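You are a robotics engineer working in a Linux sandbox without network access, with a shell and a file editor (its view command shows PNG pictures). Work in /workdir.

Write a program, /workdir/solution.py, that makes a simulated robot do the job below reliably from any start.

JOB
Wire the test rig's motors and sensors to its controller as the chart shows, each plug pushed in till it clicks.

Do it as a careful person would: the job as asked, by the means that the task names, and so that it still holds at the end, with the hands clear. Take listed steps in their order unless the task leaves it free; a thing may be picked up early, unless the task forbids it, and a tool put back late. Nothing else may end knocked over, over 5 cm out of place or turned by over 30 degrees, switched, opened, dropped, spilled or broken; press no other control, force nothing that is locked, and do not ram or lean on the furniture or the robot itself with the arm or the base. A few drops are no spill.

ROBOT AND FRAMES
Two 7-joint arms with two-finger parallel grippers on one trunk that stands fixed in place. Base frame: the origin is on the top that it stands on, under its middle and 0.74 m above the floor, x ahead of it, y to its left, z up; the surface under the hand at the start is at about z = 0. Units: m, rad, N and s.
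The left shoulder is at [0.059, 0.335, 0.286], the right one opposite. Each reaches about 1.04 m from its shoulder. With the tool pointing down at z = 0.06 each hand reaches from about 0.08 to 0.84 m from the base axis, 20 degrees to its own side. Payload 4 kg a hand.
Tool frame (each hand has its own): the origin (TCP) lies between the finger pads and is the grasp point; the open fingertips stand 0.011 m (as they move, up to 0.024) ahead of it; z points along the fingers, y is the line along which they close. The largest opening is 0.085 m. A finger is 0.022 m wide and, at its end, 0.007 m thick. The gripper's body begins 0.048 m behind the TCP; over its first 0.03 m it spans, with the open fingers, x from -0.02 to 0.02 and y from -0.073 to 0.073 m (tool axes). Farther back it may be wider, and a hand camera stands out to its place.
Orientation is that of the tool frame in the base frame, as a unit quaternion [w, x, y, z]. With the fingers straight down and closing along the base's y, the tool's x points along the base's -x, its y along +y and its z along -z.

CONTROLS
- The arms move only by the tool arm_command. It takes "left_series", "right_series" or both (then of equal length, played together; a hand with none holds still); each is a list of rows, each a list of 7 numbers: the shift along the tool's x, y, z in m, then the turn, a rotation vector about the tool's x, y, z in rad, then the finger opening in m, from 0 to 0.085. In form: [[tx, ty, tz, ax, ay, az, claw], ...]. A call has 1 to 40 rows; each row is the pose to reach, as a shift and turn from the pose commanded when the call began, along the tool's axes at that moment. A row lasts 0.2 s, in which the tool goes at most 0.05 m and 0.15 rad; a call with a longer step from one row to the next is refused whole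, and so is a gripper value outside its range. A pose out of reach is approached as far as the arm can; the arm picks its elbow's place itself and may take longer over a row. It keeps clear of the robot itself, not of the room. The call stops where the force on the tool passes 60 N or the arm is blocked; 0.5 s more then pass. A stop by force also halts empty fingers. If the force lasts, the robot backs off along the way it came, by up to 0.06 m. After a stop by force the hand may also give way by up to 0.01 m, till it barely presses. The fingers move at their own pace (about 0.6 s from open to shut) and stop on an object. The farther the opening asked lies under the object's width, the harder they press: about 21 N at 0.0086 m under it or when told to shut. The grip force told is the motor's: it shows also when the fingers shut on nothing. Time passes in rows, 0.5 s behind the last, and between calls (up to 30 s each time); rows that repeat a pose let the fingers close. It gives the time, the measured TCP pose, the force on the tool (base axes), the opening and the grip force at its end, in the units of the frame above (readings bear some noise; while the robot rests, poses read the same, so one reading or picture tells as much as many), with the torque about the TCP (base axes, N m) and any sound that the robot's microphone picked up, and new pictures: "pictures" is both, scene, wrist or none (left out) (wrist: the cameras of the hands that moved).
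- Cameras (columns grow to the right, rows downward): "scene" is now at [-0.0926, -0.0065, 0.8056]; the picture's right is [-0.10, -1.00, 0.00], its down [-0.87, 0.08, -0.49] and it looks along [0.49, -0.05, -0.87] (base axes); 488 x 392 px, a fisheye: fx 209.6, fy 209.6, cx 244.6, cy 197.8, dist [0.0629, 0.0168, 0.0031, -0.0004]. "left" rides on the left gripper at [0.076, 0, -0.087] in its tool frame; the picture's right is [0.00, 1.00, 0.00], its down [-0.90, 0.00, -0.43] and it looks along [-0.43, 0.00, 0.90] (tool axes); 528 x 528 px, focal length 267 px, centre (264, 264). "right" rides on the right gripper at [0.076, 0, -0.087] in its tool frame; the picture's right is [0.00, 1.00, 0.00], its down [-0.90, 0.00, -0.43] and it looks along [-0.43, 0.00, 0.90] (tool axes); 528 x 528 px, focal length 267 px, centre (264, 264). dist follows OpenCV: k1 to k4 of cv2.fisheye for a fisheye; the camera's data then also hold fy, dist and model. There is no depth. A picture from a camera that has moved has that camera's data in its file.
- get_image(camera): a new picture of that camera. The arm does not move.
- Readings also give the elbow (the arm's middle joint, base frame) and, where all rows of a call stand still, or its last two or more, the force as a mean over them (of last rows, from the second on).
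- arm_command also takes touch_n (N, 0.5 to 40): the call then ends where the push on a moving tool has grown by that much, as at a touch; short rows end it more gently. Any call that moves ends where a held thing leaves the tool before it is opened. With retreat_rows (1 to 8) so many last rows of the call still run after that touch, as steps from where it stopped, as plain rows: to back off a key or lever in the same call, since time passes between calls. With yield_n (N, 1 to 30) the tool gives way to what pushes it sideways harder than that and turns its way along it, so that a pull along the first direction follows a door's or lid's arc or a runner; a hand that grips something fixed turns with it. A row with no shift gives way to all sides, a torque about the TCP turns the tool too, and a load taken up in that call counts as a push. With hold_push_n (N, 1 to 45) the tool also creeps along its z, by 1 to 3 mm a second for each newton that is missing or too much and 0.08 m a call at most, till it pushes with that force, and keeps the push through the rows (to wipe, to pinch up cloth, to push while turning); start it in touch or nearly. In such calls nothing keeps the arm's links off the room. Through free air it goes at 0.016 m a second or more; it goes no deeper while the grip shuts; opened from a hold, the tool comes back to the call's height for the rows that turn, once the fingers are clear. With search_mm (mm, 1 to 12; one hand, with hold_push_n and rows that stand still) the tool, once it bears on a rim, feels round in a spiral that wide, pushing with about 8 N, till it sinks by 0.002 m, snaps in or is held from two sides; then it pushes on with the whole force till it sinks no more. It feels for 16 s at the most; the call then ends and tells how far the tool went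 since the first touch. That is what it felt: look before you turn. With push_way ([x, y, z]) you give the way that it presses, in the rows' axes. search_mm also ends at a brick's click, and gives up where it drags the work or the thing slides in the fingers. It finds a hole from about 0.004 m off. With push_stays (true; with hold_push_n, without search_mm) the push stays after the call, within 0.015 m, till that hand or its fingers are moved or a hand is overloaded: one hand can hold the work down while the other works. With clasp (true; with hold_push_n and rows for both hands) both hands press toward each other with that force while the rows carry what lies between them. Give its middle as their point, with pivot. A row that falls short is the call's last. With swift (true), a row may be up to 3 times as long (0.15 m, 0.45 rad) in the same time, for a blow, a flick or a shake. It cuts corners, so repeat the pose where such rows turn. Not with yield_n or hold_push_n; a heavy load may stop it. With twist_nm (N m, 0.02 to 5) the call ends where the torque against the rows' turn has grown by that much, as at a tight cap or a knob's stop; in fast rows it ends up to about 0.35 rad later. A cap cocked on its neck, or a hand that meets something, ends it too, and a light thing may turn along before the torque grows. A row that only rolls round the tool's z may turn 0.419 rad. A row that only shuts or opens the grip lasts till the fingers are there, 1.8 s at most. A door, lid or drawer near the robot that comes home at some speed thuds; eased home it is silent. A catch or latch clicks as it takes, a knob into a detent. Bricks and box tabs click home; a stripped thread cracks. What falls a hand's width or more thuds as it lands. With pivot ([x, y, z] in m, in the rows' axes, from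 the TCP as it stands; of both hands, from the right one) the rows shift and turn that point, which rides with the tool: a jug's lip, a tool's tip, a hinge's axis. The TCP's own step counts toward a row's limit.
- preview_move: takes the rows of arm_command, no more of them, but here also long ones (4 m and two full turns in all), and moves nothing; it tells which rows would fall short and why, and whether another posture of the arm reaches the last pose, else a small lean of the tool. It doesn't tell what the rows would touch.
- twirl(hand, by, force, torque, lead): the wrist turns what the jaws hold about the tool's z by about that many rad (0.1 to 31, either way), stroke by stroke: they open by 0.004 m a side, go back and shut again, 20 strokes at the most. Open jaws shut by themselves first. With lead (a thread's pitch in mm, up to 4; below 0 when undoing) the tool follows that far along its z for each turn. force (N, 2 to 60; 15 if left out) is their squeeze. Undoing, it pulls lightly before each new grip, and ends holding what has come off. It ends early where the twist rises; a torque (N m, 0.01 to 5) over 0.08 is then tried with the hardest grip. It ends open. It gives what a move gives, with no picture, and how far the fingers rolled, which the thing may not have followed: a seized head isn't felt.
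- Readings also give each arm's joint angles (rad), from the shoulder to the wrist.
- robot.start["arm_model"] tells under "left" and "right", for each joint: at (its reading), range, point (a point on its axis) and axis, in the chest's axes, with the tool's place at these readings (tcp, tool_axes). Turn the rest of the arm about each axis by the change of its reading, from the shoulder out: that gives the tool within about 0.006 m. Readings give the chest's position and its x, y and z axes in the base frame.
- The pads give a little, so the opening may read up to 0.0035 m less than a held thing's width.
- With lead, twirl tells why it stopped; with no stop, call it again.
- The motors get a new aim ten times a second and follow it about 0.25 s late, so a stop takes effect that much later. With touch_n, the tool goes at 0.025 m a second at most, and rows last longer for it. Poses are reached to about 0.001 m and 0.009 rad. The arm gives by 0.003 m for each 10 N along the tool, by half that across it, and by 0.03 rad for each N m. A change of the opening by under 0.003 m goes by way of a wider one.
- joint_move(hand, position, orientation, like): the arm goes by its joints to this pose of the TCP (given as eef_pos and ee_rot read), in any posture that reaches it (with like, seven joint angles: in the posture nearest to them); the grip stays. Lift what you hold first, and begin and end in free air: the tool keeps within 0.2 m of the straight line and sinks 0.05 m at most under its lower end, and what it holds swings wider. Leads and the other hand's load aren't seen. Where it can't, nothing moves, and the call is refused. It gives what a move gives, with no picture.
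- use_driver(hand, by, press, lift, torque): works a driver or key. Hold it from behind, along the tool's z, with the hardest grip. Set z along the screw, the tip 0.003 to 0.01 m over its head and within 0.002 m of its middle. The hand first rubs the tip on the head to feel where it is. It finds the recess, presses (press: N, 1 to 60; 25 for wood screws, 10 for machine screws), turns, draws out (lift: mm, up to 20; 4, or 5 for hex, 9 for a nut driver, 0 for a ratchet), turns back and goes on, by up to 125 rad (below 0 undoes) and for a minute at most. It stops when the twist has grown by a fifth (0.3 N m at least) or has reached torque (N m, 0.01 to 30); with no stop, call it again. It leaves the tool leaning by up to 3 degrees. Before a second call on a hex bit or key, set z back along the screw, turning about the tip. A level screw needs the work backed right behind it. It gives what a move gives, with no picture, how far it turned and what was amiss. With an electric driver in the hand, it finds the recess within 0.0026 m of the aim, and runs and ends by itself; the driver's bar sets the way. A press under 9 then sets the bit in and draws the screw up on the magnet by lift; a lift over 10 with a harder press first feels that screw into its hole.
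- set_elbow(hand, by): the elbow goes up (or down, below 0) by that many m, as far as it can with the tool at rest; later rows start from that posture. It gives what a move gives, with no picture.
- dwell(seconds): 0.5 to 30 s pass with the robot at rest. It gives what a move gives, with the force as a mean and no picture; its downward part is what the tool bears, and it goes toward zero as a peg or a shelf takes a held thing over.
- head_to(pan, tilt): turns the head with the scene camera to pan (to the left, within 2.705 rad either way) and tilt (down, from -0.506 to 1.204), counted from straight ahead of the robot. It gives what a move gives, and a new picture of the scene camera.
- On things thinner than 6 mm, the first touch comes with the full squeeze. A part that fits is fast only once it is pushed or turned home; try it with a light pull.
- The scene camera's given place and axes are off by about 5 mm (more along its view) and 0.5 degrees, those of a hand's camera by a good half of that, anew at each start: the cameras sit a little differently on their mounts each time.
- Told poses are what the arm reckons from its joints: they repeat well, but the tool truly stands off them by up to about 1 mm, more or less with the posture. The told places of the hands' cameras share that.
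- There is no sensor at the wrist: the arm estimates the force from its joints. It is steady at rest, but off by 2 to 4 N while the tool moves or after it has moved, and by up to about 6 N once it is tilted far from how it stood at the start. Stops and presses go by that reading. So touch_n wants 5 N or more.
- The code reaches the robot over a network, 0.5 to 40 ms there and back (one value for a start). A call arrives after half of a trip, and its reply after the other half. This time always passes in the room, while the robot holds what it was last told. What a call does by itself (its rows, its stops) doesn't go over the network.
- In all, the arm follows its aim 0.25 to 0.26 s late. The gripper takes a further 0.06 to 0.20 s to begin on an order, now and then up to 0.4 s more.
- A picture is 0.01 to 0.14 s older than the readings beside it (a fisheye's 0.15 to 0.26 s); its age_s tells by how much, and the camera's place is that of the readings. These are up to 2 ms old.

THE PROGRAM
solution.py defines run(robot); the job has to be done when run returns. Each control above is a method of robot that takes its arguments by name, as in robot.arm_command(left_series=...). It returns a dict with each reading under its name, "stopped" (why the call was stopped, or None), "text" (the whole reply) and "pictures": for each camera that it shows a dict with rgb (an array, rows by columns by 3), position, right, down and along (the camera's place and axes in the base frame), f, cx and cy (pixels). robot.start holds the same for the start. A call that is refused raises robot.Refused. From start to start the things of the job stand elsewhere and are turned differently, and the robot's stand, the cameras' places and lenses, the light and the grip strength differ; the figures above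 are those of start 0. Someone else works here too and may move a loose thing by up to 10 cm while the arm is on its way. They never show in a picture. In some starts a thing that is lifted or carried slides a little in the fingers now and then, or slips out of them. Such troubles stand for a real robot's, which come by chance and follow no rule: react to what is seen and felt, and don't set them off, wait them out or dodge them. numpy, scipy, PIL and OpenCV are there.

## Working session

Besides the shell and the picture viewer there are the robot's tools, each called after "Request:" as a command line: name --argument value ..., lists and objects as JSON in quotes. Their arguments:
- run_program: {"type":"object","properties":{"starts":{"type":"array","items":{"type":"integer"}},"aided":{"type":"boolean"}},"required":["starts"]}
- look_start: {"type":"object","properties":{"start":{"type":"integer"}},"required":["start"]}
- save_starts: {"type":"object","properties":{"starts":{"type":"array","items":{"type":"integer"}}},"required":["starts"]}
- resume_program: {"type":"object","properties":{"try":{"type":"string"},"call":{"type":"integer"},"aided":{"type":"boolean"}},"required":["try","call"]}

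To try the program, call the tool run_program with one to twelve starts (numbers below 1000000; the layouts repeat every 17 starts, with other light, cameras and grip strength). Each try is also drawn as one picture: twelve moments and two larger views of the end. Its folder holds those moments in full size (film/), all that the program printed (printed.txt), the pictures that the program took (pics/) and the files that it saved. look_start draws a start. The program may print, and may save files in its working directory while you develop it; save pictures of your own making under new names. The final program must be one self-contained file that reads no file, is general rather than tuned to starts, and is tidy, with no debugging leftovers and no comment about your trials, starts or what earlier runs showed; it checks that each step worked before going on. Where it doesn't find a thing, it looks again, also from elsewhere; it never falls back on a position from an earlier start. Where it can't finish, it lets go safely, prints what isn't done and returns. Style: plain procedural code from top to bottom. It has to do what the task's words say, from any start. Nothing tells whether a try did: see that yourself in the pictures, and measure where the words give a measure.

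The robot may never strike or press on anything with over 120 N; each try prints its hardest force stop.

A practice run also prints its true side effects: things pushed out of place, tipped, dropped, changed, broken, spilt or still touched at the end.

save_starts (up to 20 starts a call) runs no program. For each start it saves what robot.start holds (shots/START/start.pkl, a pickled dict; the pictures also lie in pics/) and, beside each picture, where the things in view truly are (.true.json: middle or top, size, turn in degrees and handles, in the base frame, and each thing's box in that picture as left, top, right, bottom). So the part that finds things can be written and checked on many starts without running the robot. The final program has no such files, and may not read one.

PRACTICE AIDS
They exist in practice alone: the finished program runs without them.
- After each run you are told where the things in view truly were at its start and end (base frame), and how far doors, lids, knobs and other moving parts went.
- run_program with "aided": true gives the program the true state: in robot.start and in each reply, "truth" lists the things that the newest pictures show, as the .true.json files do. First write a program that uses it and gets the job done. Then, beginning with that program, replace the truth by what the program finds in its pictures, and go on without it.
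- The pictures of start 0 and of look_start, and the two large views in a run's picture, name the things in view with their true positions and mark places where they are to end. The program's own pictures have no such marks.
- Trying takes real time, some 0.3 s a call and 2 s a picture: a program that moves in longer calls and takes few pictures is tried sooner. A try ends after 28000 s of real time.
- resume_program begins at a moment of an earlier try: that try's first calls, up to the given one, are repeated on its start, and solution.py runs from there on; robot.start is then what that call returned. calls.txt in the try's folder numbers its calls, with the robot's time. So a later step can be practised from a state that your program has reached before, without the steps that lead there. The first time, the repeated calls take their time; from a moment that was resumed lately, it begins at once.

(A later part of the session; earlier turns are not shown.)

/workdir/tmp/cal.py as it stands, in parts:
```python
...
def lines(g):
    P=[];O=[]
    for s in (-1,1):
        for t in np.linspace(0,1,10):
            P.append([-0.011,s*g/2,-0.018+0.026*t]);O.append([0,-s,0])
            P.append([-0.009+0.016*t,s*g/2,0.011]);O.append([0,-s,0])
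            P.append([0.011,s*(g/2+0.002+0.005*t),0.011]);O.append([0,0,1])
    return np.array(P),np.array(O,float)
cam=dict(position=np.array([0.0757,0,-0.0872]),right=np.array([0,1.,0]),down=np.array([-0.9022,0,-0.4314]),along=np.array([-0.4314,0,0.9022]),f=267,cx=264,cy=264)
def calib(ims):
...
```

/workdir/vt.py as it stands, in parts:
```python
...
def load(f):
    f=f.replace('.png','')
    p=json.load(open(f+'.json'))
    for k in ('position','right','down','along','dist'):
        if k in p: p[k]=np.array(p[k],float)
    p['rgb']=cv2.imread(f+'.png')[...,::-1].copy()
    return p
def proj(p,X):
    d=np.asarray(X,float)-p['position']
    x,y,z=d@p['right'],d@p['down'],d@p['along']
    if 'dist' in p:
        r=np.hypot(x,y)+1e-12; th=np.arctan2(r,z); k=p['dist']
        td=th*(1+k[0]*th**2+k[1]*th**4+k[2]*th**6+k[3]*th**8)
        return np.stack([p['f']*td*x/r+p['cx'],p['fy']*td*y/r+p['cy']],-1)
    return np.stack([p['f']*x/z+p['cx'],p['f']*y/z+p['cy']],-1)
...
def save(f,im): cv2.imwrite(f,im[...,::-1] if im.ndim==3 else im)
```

```bash
cd /workdir; cat > tmp/cal2.py <<'E'
from cal import *
import re
for run in ('005_start7','005_start2'):
  txt=open(f'/workdir/runs/{run}/printed.txt').read()
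  ps=[np.array(m.split(),float) for m in re.findall(r'(?:over|chart|rig|over2|cross) t [\d.]+ p \[([^\]]*)\]',txt)]
  fs=sorted(f for f in glob.glob(f'/workdir/runs/{run}/pics/*t.png') if '/000' not in f)
  for f,e in zip(fs,ps):
    p=load(f); C=np.array([p['right'],p['down'],p['along']]); R=C.T@np.array([cam['right'],cam['down'],cam['along']])
    print(f[-13:],R.T@(p['position']-e),end=' ')
  print()
out=[]
for s,h in ((2,'left'),(2,'right'),(7,'left'),(4,'right')):
    fs=sorted(glob.glob(f'/workdir/runs/005_start{s}/pics/*_{h}.png'))[:-2]
    ims=[load(f)['rgb'] for f in fs]
    d,_=calib(ims)
    im=np.max(ims,0); im=(255*(im/160.).clip(0,1)**0.7).astype(np.uint8)
    k=7; x0,y0=335,285
    big=cv2.resize(im[y0:y0+125,x0:x0+110],None,fx=k,fy=k,interpolation=cv2.INTER_CUBIC)
    P,O=lines(0.085)
    extra=np.array([[0.011,0.0425,-0.0265],[0.011,0.05,-0.0265],[-0.011,0.0425,-0.0265],[0.011,0.0425,0.011],[-0.011,0.0425,0.011]])
    for u,v in (proj(cam,np.vstack([P,extra])-d)-[x0,y0])*k: cv2.circle(big,(int(u),int(v)),2,(255,0,0),-1)
    out.append(big)
save('/workdir/tmp/a.png',np.hstack(out[:2]))
E
cd tmp; python3 cal2.py | tail -2
```

```text
006_right.png [ 0.0764  0.0012 -0.0866] 007_right.png [ 0.0765  0.0012 -0.0868] 008_right.png [ 0.0766  0.0012 -0.0868] 010_right.png [ 0.0764  0.0012 -0.0864] 011_right.png [ 0.0765  0.001  -0.0867] 013_right.png [ 0.0756 -0.     -0.0869] /016_left.png [ 0.0759  0.0006 -0.087 ] /018_left.png [ 0.0759  0.0004 -0.087 ] /019_left.png [ 0.0755  0.0008 -0.0872] /020_left.png [ 0.0761  0.0004 -0.0869] /023_left.png [ 0.077   0.0003 -0.087 ] 
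006_right.png [ 0.075   0.0001 -0.087 ] 007_right.png [ 0.0746  0.0003 -0.0865] 008_right.png [ 0.0749  0.0003 -0.0866] 009_right.png [ 0.0749  0.0001 -0.0864] 011_right.png [ 0.0749 -0.0002 -0.0867] 013_right.png [ 0.0766 -0.0015 -0.0867] /016_left.png [ 0.0752 -0.0008 -0.0875] /017_left.png [ 0.075  -0.0007 -0.0873] /019_left.png [ 0.0754 -0.0008 -0.0872] /020_left.png [ 0.0756 -0.0007 -0.0879] /022_left.png [ 0.0756  0.0007 -0.088 ] 
```

View /workdir/tmp/a.png

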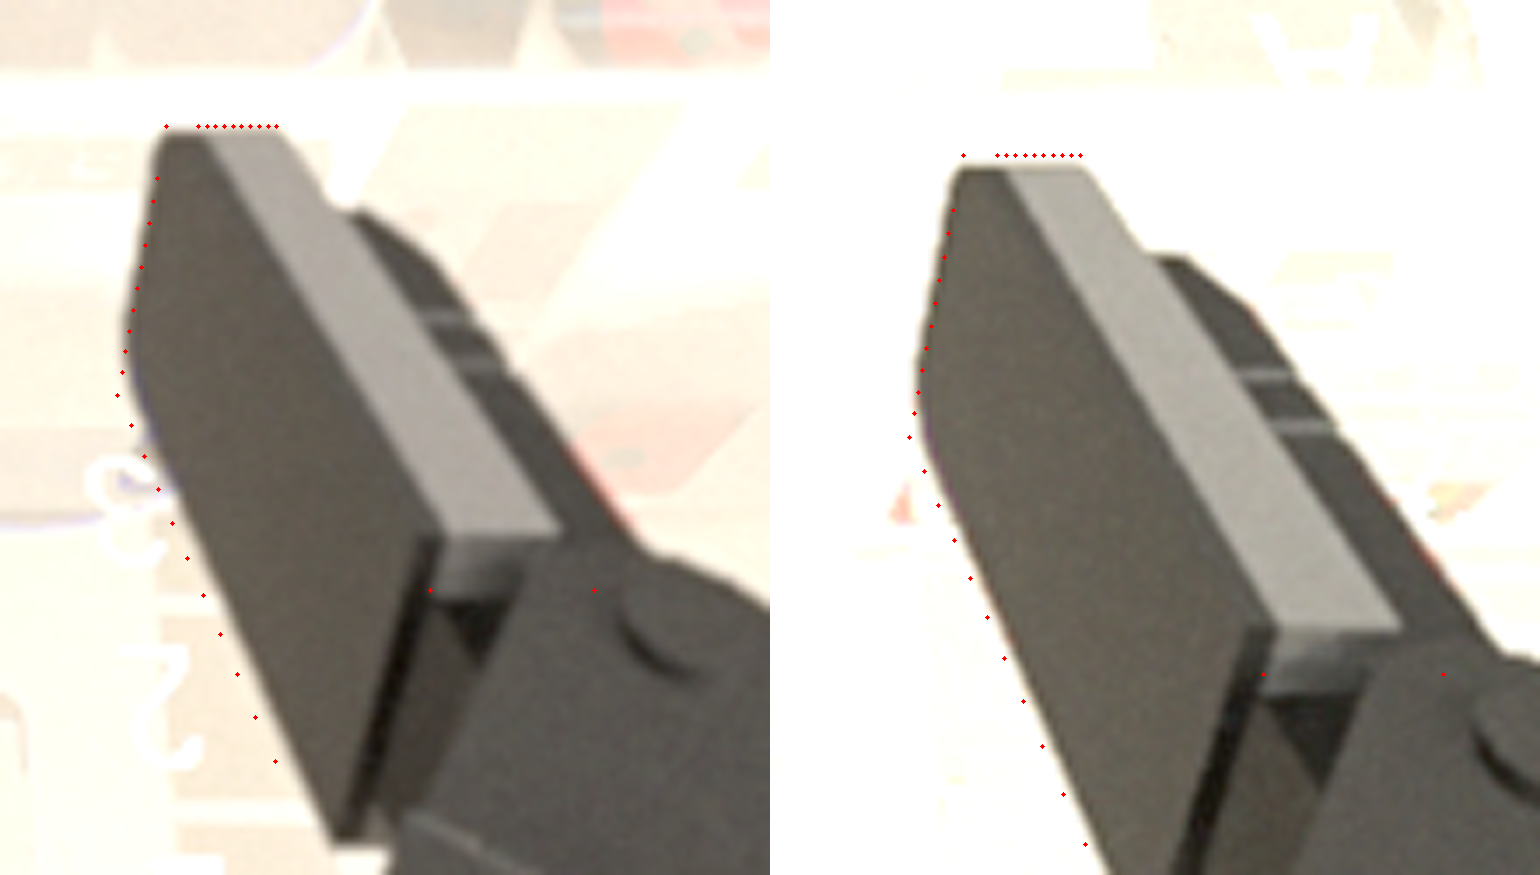

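```bash
cd /workdir; ls; ls runs tmp; cat lib0.py; cat vt.py; cat kin.py
```

```text
kin.py
lib0.py
pics
runs
shots
solution.py
start0
tmp
vt.py
runs:
002_start0
003_start0
004_start0
005_start14
005_start2
005_start4
005_start7

tmp:
a.png
b.png
cal.py
cal2.py
grid.py
m0.png
m1.png
mont.py
import numpy as np, cv2, pickle
from scipy.spatial.transform import Rotation as Rot

S = {}
def init(robot):
    S['robot']=robot; S['last']=robot.start; S['n']=0
    S['claw']={h: min(0.085,robot.start[h+'_finger_gap']) for h in ('left','right')}
def pose(h, r=None):
    r = r or S['last']
    w,x,y,z = r[h+'_ee_rot']
    return np.array(r[h+'_eef_pos'],float), Rot.from_quat([x,y,z,w]).as_matrix()
DOWN=np.array([[-1.,0,0],[0,1,0],[0,0,-1]])
def ori(yaw=0,pitch=0,roll=0):
    return Rot.from_euler('z',yaw).as_matrix()@Rot.from_euler('y',-pitch).as_matrix()@Rot.from_euler('x',roll).as_matrix()@DOWN
def move(h,p,R=None,claw=None,step=0.04,turn=0.14,pictures='none',hold=0,**kw):
    p0,R0=pose(h)
    if R is None: R=R0
    if claw is not None: S['claw'][h]=claw
    d=R0.T@(np.array(p)-p0); rv=Rot.from_matrix(R0.T@R).as_rotvec()
    n=int(max(1,np.ceil(np.linalg.norm(d)/step),np.ceil(np.linalg.norm(rv)/turn)))
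    rows=[[*(d*k/n),*(rv*k/n),S['claw'][h]] for k in range(1,n+1)]
    rows+= [rows[-1]]*hold
    a={h+'_series':[[float(v) for v in r] for r in rows]}
    if pictures!='none': a['pictures']=pictures
    r=S['robot'].arm_command(**a,**kw); S['last']=r
    return r
def snap(c,name=None):
    r=S['robot'].get_image(camera=c)
    pic=r['pictures'][c]
    if name: pickle.dump((pic,{k:v for k,v in S['last'].items() if k!='pictures'}),open(name+'.pkl','wb'))
    return pic
np.set_printoptions(precision=4,suppress=True,linewidth=200)
def quat(R):
    x,y,z,w=Rot.from_matrix(R).as_quat(); return [float(w),float(x),float(y),float(z)]
def jm(h,p,R,like=None):
    a=dict(hand=h,position=[float(v) for v in p],orientation=quat(R))
    if like is not None: a['like']=[float(v) for v in like]
    try: r=S['robot'].joint_move(**a)
    except S['robot'].Refused as e:
        print('REFUSED',e); return S['last']
    S['last']=r; return r
STD=('clock','left_','right_','chest','head pan','left joints allow','right joints allow')
def show(tag,h,r=None):
    r=r or S['last']
    p,R=pose(h,r)
    print(tag,'t',r['clock'],'p',p,'yaw %.1f'%(np.degrees(np.arctan2(R[1,1],R[0,1]))-90),'q',r[h+'_joint angles'],'el',r[h+'_elbow'],'F',r[h+'_ft_force'],'gap',r[h+'_finger_gap'],r[h+'_grip_force'])
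    for l in r['text'].split('\n'):
        if not l.startswith(STD): print('     |',l)
import json,cv2,numpy as np
def load(f):
    f=f.replace('.png','')
    p=json.load(open(f+'.json'))
    for k in ('position','right','down','along','dist'):
        if k in p: p[k]=np.array(p[k],float)
    p['rgb']=cv2.imread(f+'.png')[...,::-1].copy()
    return p
def proj(p,X):
    d=np.asarray(X,float)-p['position']
    x,y,z=d@p['right'],d@p['down'],d@p['along']
    if 'dist' in p:
        r=np.hypot(x,y)+1e-12; th=np.arctan2(r,z); k=p['dist']
        td=th*(1+k[0]*th**2+k[1]*th**4+k[2]*th**6+k[3]*th**8)
        return np.stack([p['f']*td*x/r+p['cx'],p['fy']*td*y/r+p['cy']],-1)
    return np.stack([p['f']*x/z+p['cx'],p['f']*y/z+p['cy']],-1)
def ray(p,uv):
    uv=np.asarray(uv,float)
    d=p['along']+((uv[...,0:1]-p['cx'])/p['f'])*p['right']+((uv[...,1:2]-p['cy'])/p['f'])*p['down']
    return d/np.linalg.norm(d,axis=-1,keepdims=True)
def tri(ps,uvs):
    A=np.zeros((3,3));b=np.zeros(3)
    for p,uv in zip(ps,uvs):
        d=ray(p,uv);M=np.eye(3)-np.outer(d,d);A+=M;b+=M@p['position']
    return np.linalg.solve(A,b)
def rect(p,o,a,b,ra,rb,res):
    u=np.arange(ra[0],ra[1],res);v=np.arange(rb[0],rb[1],res)
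    X=np.asarray(o)+u[None,:,None]*np.asarray(a)+v[:,None,None]*np.asarray(b)
    uv=proj(p,X).astype(np.float32)
    return cv2.remap(p['rgb'],uv[...,0],uv[...,1],cv2.INTER_CUBIC)
def save(f,im): cv2.imwrite(f,im[...,::-1] if im.ndim==3 else im)
import numpy as np, pickle
from scipy.spatial.transform import Rotation as Rot
st=pickle.load(open('/workdir/shots/0/start.pkl','rb'))
M=st['arm_model']; CH=np.array(st['chest position'])
DOWN=np.array([[-1.,0,0],[0,1,0],[0,0,-1]])
def ori(yaw=0,pitch=0,roll=0):
    return Rot.from_euler('z',yaw).as_matrix()@Rot.from_euler('y',-pitch).as_matrix()@Rot.from_euler('x',roll).as_matrix()@DOWN
def fk(h,q):
    m=M[h];R=np.eye(3);t=CH.copy();P=[];A=[]
    for i in range(7):
        a=np.array(m['axis'][i]);a/=np.linalg.norm(a);p=np.array(m['point'][i])
        P.append(R@p+t);A.append(R@a)
        Q=Rot.from_rotvec(a*(q[i]-m['at'][i])).as_matrix()
        t=t+R@(p-Q@p);R=R@Q
    return R@np.array(m['tcp'])+t,R@np.array(m['tool_axes']).T,np.array(P),np.array(A)
def ik(h,p,R,q3,flip):
    s=1 if h=='left' else -1
    w=np.array(p)-0.3095*R[:,2]-np.array([0.06,0.33*s,0.286])
    a=np.arctan2(w[1],w[0])
    q=np.array([-s*a+q3*0.6,0.7,q3,1.6,-q3*0.7,0.9,0.]);
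    yaw=np.arctan2(R[1,1],R[0,1])-np.pi/2
    q[6]=np.pi+s*(a-yaw)
    if flip: q[4]+=np.pi;q[5]*=-1;q[6]+=np.pi
    for it in range(60):
        x,Q,P,A=fk(h,q)
        e=np.r_[p-x,Rot.from_matrix(R@Q.T).as_rotvec()]
        if np.linalg.norm(e)<1e-5: break
        J=np.vstack([np.cross(A,x-P).T,A.T]);J[:,2]=0
        d=J.T@np.linalg.solve(J@J.T+1e-4*np.eye(6),e)
        q+=d*min(1,0.4/abs(d).max())
    return (q+np.pi)%(2*np.pi)-np.pi,np.linalg.norm(e),P[3]
if __name__=='__main__':
    np.set_printoptions(precision=3,suppress=True)
    print(fk('right',[-0.136, 1.021, -1.497, 2.531, 1.281, 1.112, -0.604])[0],'0.2248, -0.1878, 0.0613')
    print(fk('left',[-0.007, 0.173, -0.775, 2.527, 0.925, 0.417, 1.548])[0],'0.3007, 0.208, 0.1315')
    for p,y in (([0.281,0.184,0.15],1.57),([0.281,0.184,0.025],1.57),([0.3,-0.026,0.05],0),([0.3,-0.3,0.05],0),([0.3,-0.15,0.25],0)):
        for q3 in (-0.5,0.5):
            print(p,y,ik('right',p,ori(y),q3,1))
```

```bash
cd /workdir; cat solution.py; cat tmp/cal.py; cat tmp/cal2.py; cat tmp/grid.py; ls runs/005_start2/pics shots/0 shots/0/pics
```

```text
import numpy as np, cv2, pickle
from scipy.spatial.transform import Rotation as Rot

S = {}
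def init(robot):
    S['robot']=robot; S['last']=robot.start; S['n']=0
    S['claw']={h: min(0.085,robot.start[h+'_finger_gap']) for h in ('left','right')}
def pose(h, r=None):
    r = r or S['last']
    w,x,y,z = r[h+'_ee_rot']
    return np.array(r[h+'_eef_pos'],float), Rot.from_quat([x,y,z,w]).as_matrix()
DOWN=np.array([[-1.,0,0],[0,1,0],[0,0,-1]])
def ori(yaw=0,pitch=0,roll=0):
    return Rot.from_euler('z',yaw).as_matrix()@Rot.from_euler('y',-pitch).as_matrix()@Rot.from_euler('x',roll).as_matrix()@DOWN
def move(h,p,R=None,claw=None,step=0.04,turn=0.14,pictures='none',hold=0,**kw):
    p0,R0=pose(h)
    if R is None: R=R0
    if claw is not None: S['claw'][h]=claw
    d=R0.T@(np.array(p)-p0); rv=Rot.from_matrix(R0.T@R).as_rotvec()
    n=int(max(1,np.ceil(np.linalg.norm(d)/step),np.ceil(np.linalg.norm(rv)/turn)))
    rows=[[*(d*k/n),*(rv*k/n),S['claw'][h]] for k in range(1,n+1)]
    rows+= [rows[-1]]*hold
    a={h+'_series':[[float(v) for v in r] for r in rows]}
    if pictures!='none': a['pictures']=pictures
    r=S['robot'].arm_command(**a,**kw); S['last']=r
    return r
def snap(c,name=None):
    r=S['robot'].get_image(camera=c)
    pic=r['pictures'][c]
    if name: pickle.dump((pic,{k:v for k,v in S['last'].items() if k!='pictures'}),open(name+'.pkl','wb'))
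    return pic
np.set_printoptions(precision=4,suppress=True,linewidth=200)
def quat(R):
    x,y,z,w=Rot.from_matrix(R).as_quat(); return [float(w),float(x),float(y),float(z)]
def jm(h,p,R,like=None):
    a=dict(hand=h,position=[float(v) for v in p],orientation=quat(R))
    if like is not None: a['like']=[float(v) for v in like]
    try: r=S['robot'].joint_move(**a)
    except S['robot'].Refused as e:
        print('REFUSED',e); return S['last']
    S['last']=r; return r
STD=('clock','left_','right_','chest','head pan','left joints allow','right joints allow')
def show(tag,h,r=None):
    r=r or S['last']
    p,R=pose(h,r)
    print(tag,'t',r['clock'],'p',p,'yaw %.1f'%(np.degrees(np.arctan2(R[1,1],R[0,1]))-90),'q',r[h+'_joint angles'],'el',r[h+'_elbow'],'F',r[h+'_ft_force'],'gap',r[h+'_finger_gap'],r[h+'_grip_force'])
    for l in r['text'].split('\n'):
        if not l.startswith(STD): print('     |',l)
import time
def preview(h,poses):
    p0,R0=pose(h)
    rows=[[*map(float,R0.T@(np.array(p)-p0)),*map(float,Rot.from_matrix(R0.T@R).as_rotvec()),0.03] for p,R in poses]
    t=time.time(); r=S['robot'].preview_move(**{h+'_series':rows}); print('PREVIEW %.1fs'%(time.time()-t),{k:v for k,v in r.items() if k!='pictures'})
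def run(robot):
    init(robot); t0=time.time(); print('wall',time.time())
    robot.head_to(pan=0.0,tilt=1.1)
    rig=[t for t in robot.start['truth'] if t['name']=='test rig']
    cx,cy=rig[0]['centre'][:2] if rig else (0.41,-0.05)
    f=cx-0.059
    jm('left',[0.45,0.25,0.40],ori(),[-0.3,0.3,-0.8,1.3,-2.9,-1.6,-0.4]); show('flipL','left')
    jm('right',[0.36,-0.10,0.28],ori(),[0.2,0.3,-0.8,1.7,-2.85,-1.25,-1.0]); show('flipR','right')
    for h,s in (('right',-1),('left',1)):
        if h=='left':
            move('right',[0.5,-0.28,0.45],ori(0,0.3)); show('park','right')
        move(h,[0.36,cy+0.05*s,0.28],ori(),pictures='wrist'); show('over',h)
        if h=='right':
            move(h,[0.50,cy,0.36],ori(0,0.3),pictures='wrist'); show('chart',h)
        move(h,[f-0.05,np.clip(cy+0.12*s,-0.15,0.15),0.13],ori(0,0.35),pictures='wrist'); show('rig',h)
        move(h,[f-0.05,cy-0.12*s,0.13],ori(0,0.35),pictures='wrist'); show('rig',h)
        move(h,[0.3,cy-0.12*s,0.3],ori(0,0.0),pictures='wrist',claw=0.026); show('over2',h)
        preview(h,[([0.22,-0.25*s,0.1],ori(-s*1.57)),([0.22,-0.25*s,0.028],ori(-s*1.57)),([0.3,-0.3*s,0.06],ori()),([0.3,-0.45*s,0.06],ori())])
        move(h,[0.22,-0.2*s,0.13],ori(-s*1.57),pictures='wrist'); show('cross',h)
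    print('real',time.time()-t0,time.time())
import sys; sys.path.insert(0,'/workdir')
from vt import *
import pickle,glob
from scipy.spatial.transform import Rotation as Rot
from scipy.optimize import minimize
from scipy.ndimage import map_coordinates
np.set_printoptions(precision=4,suppress=True,linewidth=200)
for s in range(17):
    st=pickle.load(open(f'/workdir/shots/{s}/start.pkl','rb'))
    for h in ('left','right'):
        p=st['pictures'][h]; w,x,y,z=st[h+'_ee_rot']; R=Rot.from_quat([x,y,z,w]).as_matrix()
        if s<4: print(s,h,R.T@(p['position']-st[h+'_eef_pos']),R.T@p['along'],p['f'],p['cx'],p['cy'])
def lines(g):
    P=[];O=[]
    for s in (-1,1):
        for t in np.linspace(0,1,10):
            P.append([-0.011,s*g/2,-0.018+0.026*t]);O.append([0,-s,0])
            P.append([-0.009+0.016*t,s*g/2,0.011]);O.append([0,-s,0])
            P.append([0.011,s*(g/2+0.002+0.005*t),0.011]);O.append([0,0,1])
    return np.array(P),np.array(O,float)
cam=dict(position=np.array([0.0757,0,-0.0872]),right=np.array([0,1.,0]),down=np.array([-0.9022,0,-0.4314]),along=np.array([-0.4314,0,0.9022]),f=267,cx=264,cy=264)
def calib(ims):
    G=np.max([im.astype(np.float32).mean(2) for im in ims],0)
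    G=cv2.GaussianBlur(np.minimum(G,np.percentile(G[:250],50)),(0,0),0.7)
    P,O=lines(0.085)
    def sc(d,w):
        X=P[None]-d[:,None]
        a=proj(cam,X+O*w)-0.5;b=proj(cam,X-O*w)-0.5
        v=map_coordinates(G,[a[...,1],a[...,0]],order=1)-map_coordinates(G,[b[...,1],b[...,0]],order=1)
        return np.sqrt(np.clip(v,0,None)).mean(1)
    d=np.zeros(3)
    for step,n,w in ((0.001,8,0.0012),(0.0003,4,0.0006),(0.0001,4,0.0005)):
        g=np.stack(np.meshgrid(*[np.arange(-n,n+1)*step]*3),-1).reshape(-1,3)+d
        v=sc(g,w); d=g[v.argmax()]
    return d,v.max()
if __name__=='__main__':
  for s in (2,4,7,14):
    for h in ('left','right'):
        fs=sorted(glob.glob(f'/workdir/runs/005_start{s}/pics/*_{h}.png'))[:-2]
        ims=[load(f)['rgb'] for f in fs]
        print(s,h,calib(ims),calib(ims[1:2]),calib(ims[:1]))
  D=[]
  for s in range(17):
    for h in ('left','right'):
        D.append(calib([load(f'/workdir/shots/{s}/pics/000_{h}')['rgb']])[0])
  D=np.array(D);print(D.mean(0),D.std(0),abs(D).max(0))
from cal import *
import re
for run in ('005_start7','005_start2'):
  txt=open(f'/workdir/runs/{run}/printed.txt').read()
  ps=[np.array(m.split(),float) for m in re.findall(r'(?:over|chart|rig|over2|cross) t [\d.]+ p \[([^\]]*)\]',txt)]
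  fs=sorted(f for f in glob.glob(f'/workdir/runs/{run}/pics/*t.png') if '/000' not in f)
  for f,e in zip(fs,ps):
    p=load(f); C=np.array([p['right'],p['down'],p['along']]); R=C.T@np.array([cam['right'],cam['down'],cam['along']])
    print(f[-13:],R.T@(p['position']-e),end=' ')
  print()
out=[]
for s,h in ((2,'left'),(2,'right'),(7,'left'),(4,'right')):
    fs=sorted(glob.glob(f'/workdir/runs/005_start{s}/pics/*_{h}.png'))[:-2]
    ims=[load(f)['rgb'] for f in fs]
    d,_=calib(ims)
    im=np.max(ims,0); im=(255*(im/160.).clip(0,1)**0.7).astype(np.uint8)
    k=7; x0,y0=335,285
    big=cv2.resize(im[y0:y0+125,x0:x0+110],None,fx=k,fy=k,interpolation=cv2.INTER_CUBIC)
    P,O=lines(0.085)
    extra=np.array([[0.011,0.0425,-0.0265],[0.011,0.05,-0.0265],[-0.011,0.0425,-0.0265],[0.011,0.0425,0.011],[-0.011,0.0425,0.011]])
    for u,v in (proj(cam,np.vstack([P,extra])-d)-[x0,y0])*k: cv2.circle(big,(int(u),int(v)),2,(255,0,0),-1)
    out.append(big)
save('/workdir/tmp/a.png',np.hstack(out[:2]))
import sys,cv2,numpy as np
# usage: grid.py out cols scale rot files...
out,cols,sc,rot=sys.argv[1],int(sys.argv[2]),float(sys.argv[3]),int(sys.argv[4])
ims=[]
for f in sys.argv[5:]:
    im=cv2.imread(f)
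    if rot: im=np.ascontiguousarray(im[::-1,::-1])
    im=cv2.resize(im,None,fx=sc,fy=sc,interpolation=cv2.INTER_CUBIC if sc>1 else cv2.INTER_AREA)
    cv2.putText(im,f.split('/')[-1][:-4],(3,14),0,0.5,(0,255,255),1)
    ims.append(im)
H=max(i.shape[0] for i in ims);W=max(i.shape[1] for i in ims)
ims=[cv2.copyMakeBorder(i,0,H-i.shape[0],0,W-i.shape[1],0) for i in ims]
while len(ims)%cols: ims.append(np.zeros_like(ims[0]))
cv2.imwrite(out,np.vstack([np.hstack(ims[i:i+cols]) for i in range(0,len(ims),cols)]))
runs/005_start2/pics:
000_left.json
000_left.png
000_right.json
000_right.png
000_scene.json
000_scene.png
001_scene.json
001_scene.png
006_right.json
006_right.png
007_right.json
007_right.png
008_right.json
008_right.png
009_right.json
009_right.png
011_right.json
011_right.png
013_right.json
013_right.png
016_left.json
016_left.png
017_left.json
017_left.png
019_left.json
019_left.png
020_left.json
020_left.png
022_left.json
022_left.png

shots/0:
pics
start.pkl

shots/0/pics:
000_left.json
000_left.png
000_left.true.json
000_right.json
000_right.png
000_right.true.json
000_scene.json
000_scene.png
000_scene.true.json
```

```bash
cd /workdir; python tmp/grid.py tmp/a.png 3 1 1 runs/005_start2/pics/{006,007,008,009,011,013}_right.png; python tmp/grid.py tmp/b.png 3 1 1 runs/003_start0/pics/01{1,2,3,4,5}_right.png runs/005_start2/pics/022_left.png; ls runs/003_start0/pics runs/002_start0/pics; cat shots/0/pics/000_scene.true.json | head -c 3000
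```

```text
runs/002_start0/pics:
000_left.json
000_left.png
000_right.json
000_right.png
000_scene.json
000_scene.png
001_scene.json
001_scene.png
003_right.json
003_right.png
004_right.json
004_right.png
004_scene.json
004_scene.png
005_right.json
005_right.png
006_right.json
006_right.png
007_right.json
007_right.png
009_right.json
009_right.png
010_right.json
010_right.png
011_right.json
011_right.png
014_left.json
014_left.png
015_left.json
015_left.png
015_scene.json
015_scene.png

runs/003_start0/pics:
000_left.json
000_left.png
000_right.json
000_right.png
000_scene.json
000_scene.png
001_scene.json
001_scene.png
006_right.json
006_right.png
007_right.json
007_right.png
011_right.json
011_right.png
012_right.json
012_right.png
012_scene.json
012_scene.png
013_right.json
013_right.png
013_scene.json
013_scene.png
014_right.json
014_right.png
014_scene.json
014_scene.png
015_right.json
015_right.png
015_scene.json
015_scene.png
{"time_s": 0.0, "things": [{"name": "black lead", "centre": [0.16, -0.123, 0.003], "corners": [[0.094, 0.063, 0.007], [0.189, -0.313, 0.007], [0.189, -0.313, 0.007], [0.094, 0.063, 0.007]], "top_z": 0.007, "box": [222, 224, 311, 259]}, {"name": "lead plug", "centre": [0.088, 0.084, 0.007], "size": [0.015, 0.013, 0.047], "yaw": 16.0, "tilt": 90, "foot_top_z": [0.0, 0.013], "box": [210, 258, 223, 264]}, {"name": "lead plug", "centre": [0.186, -0.334, 0.007], "size": [0.015, 0.013, 0.047], "yaw": 171.0, "tilt": 90, "foot_top_z": [0.0, 0.013], "box": [312, 224, 323, 229]}, {"name": "black lead", "centre": [0.15, 0.028, 0.004], "corners": [[0.103, -0.164, 0.007], [0.103, -0.164, 0.007], [0.184, 0.221, 0.007], [0.184, 0.221, 0.007]], "top_z": 0.007, "box": [184, 237, 281, 253]}, {"name": "lead plug", "centre": [0.184, 0.243, 0.007], "size": [0.015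, 0.013, 0.047], "yaw": 2.0, "tilt": 90, "foot_top_z": [0.0, 0.013], "box": [171, 237, 183, 242]}, {"name": "lead plug", "centre": [0.102, -0.185, 0.007], "size": [0.015, 0.013, 0.047], "yaw": 178.0, "tilt": 90, "foot_top_z": [0.0, 0.013], "box": [280, 248, 293, 253]}, {"name": "black lead", "centre": [0.217, 0.031, 0.003], "corners": [[0.22, 0.231, 0.007], [0.216, -0.169, 0.007], [0.216, -0.169, 0.007], [0.22, 0.231, 0.007]], "top_z": 0.007, "box": [180, 223, 277, 233]}, {"name": "lead plug", "centre": [0.22, 0.253, 0.007], "size": [0.015, 0.013, 0.047], "yaw": -1.0, "tilt": 90, "foot_top_z": [0.0, 0.013], "box": [170, 228, 181, 234]}, {"name": "lead plug", "centre": [0.216, -0.19, 0.007], "size": [0.015, 0.013, 0.047], "yaw": -180.0, "tilt": 90, "foot_top_z": [0.0, 0.013], "box": [277, 221, 289, 226]}, {"name": "black lead", "centre": [0.242, -0.035, 0.003], "corners": [[0.244, 0.165, 0.007], [0.24, -0.235, 0.007], [0.24, -0.235, 0.007], [0.244, 0.165, 0.007]], "top_z": 0.007, "box": [198, 216, 292, 225]}, {"name": "lead plug", "centre": [0.244, 0.187, 0.007], "size": [0.015, 0.013, 0.047], "yaw": -1.0, "tilt": 90, "foot_top_z": [0.0, 0.013], "box": [185, 222, 197, 227]}, {"name": "black lead", "centre": [0.286, -0.038, 0.003], "corners": [[0.281, 0.162, 0.007], [0.29, -0.237, 0.007], [0.29, -0.237, 0.007], [0.281, 0.162, 0.007]], "top_z": 0.007, "box": [197, 206, 290, 216]}, {"name": "lead plug", "centre": [0.281, 0.184, 0.007], "size": [0.015, 0.013, 0.047], "yaw": 1.0, "tilt": 90, "foot_top_z": [0.0, 0.013]}, {"name": "lead plug", "centre": [0.291, -0.259, 0.007], "size": [0.015, 0.013, 0.047], "yaw": -179.0, "tilt": 90, "foot_top_z": [0.0, 0.013]}, {"name": "wiring chart", "centre": [0.582, -0.005, 0.133], "size": [0.42, 0.178, 0.265], "yaw": -88.0, "tilt": 0, "foot_top_z":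 [0.0, 0.265], "box": [176, 103, 279, 177]}, {"name": "test rig", "centre": [0.401, -0.029, 0.043], "size": [0.62, 0.12, 0.086], "yaw": -92.0, "tilt": 0, "foot_top_z": [0.0, 0.086], "box": [170, 173, 310, 204]}]}
```

View /workdir/tmp/a.png

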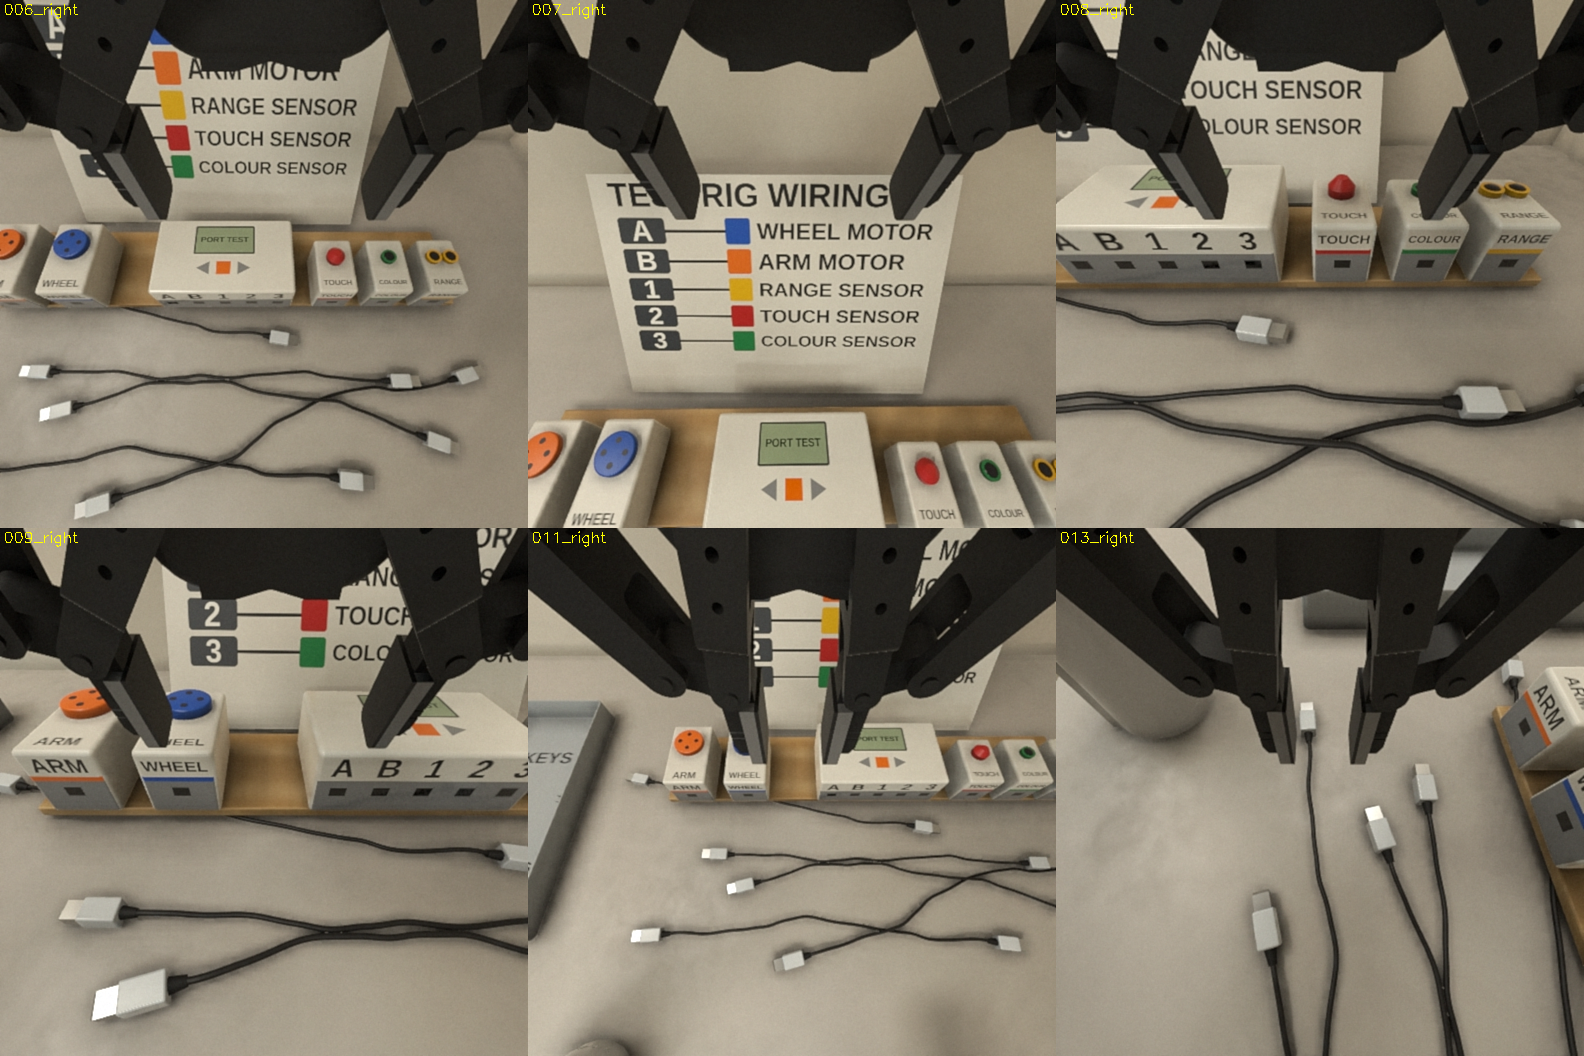

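View /workdir/tmp/b.png

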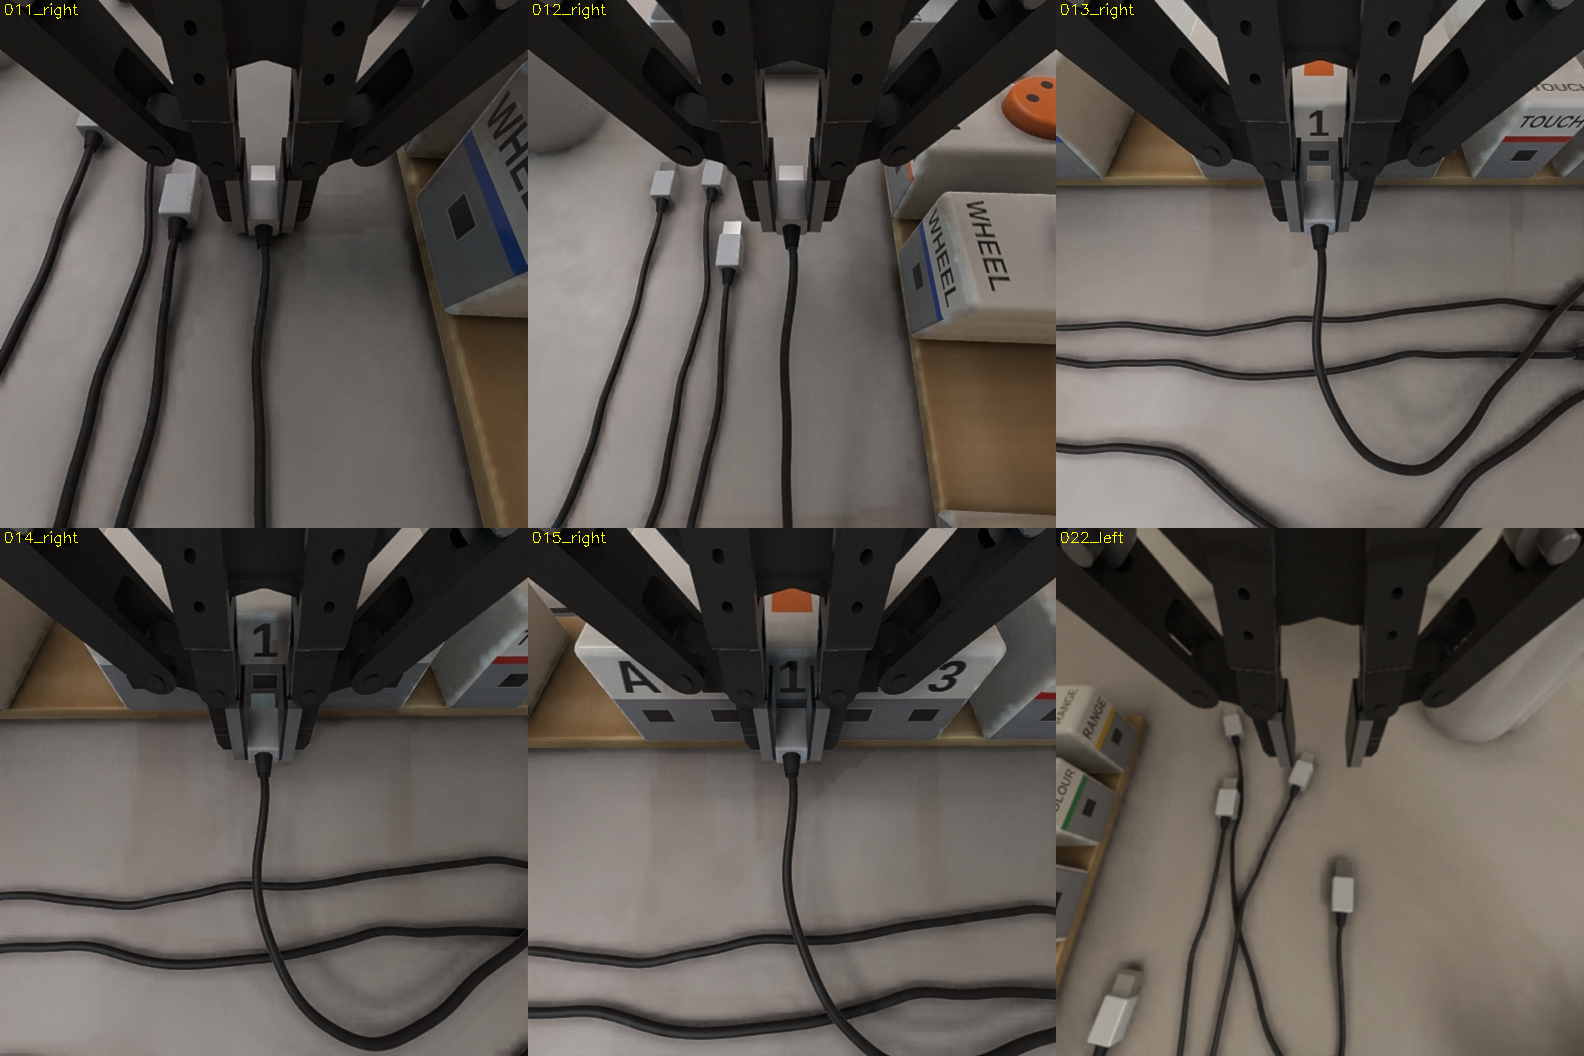

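```bash
cd /workdir; cat runs/005_start2/pics/006_right.json; echo; python - <<'E'
import pickle,json,numpy as np,glob
np.set_printoptions(precision=3,suppress=True,linewidth=220)
for s in range(17):
    st=pickle.load(open(f'shots/{s}/start.pkl','rb'))
    T={}
    for f in glob.glob(f'shots/{s}/pics/*.true.json'):
        for t in json.load(open(f))['things']: T[(t['name'],tuple(t['centre']))]=t
    rig=[t for t in T.values() if t['name']=='test rig'][0]
    P=[t for t in T.values() if t['name']=='lead plug']
    C=np.array([t['centre'] for t in P])
    ch=[t for t in T.values() if t['name']=='wiring chart'][0]
    print(s,np.array(st['left_eef_pos']),np.array(st['right_eef_pos']),'rig',rig['centre'],rig['foot_top_z'][0],'ch',ch['centre'][:2],len(P),'x',C[:,0].min(),C[:,0].max(),'y',C[:,1].min(),C[:,1].max(),'z',np.sort(C[:,2])[-2:],sorted(set(t['tilt'] for t in P)))
print(set(k[0] for k in T))
E
```

```text
{"position": [0.285, -0.0472, 0.3666], "right": [-0.0002, 1.0, -0.0091], "down": [0.9025, 0.004, 0.4307], "along": [0.4307, -0.0081, -0.9025], "f": 267.0, "cx": 264.0, "cy": 264.0, "age_s": 0.037}
0 [0.431 0.16  0.355] [ 0.49  -0.237  0.294] rig [0.401, -0.029, 0.043] 0.0 ch [0.582, -0.005] 9 x 0.088 0.291 y -0.334 0.253 z [0.007 0.007] [90]Traceback (most recent call last):
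  File "<stdin>", line 11, in <module>
IndexError: list index out of range
```

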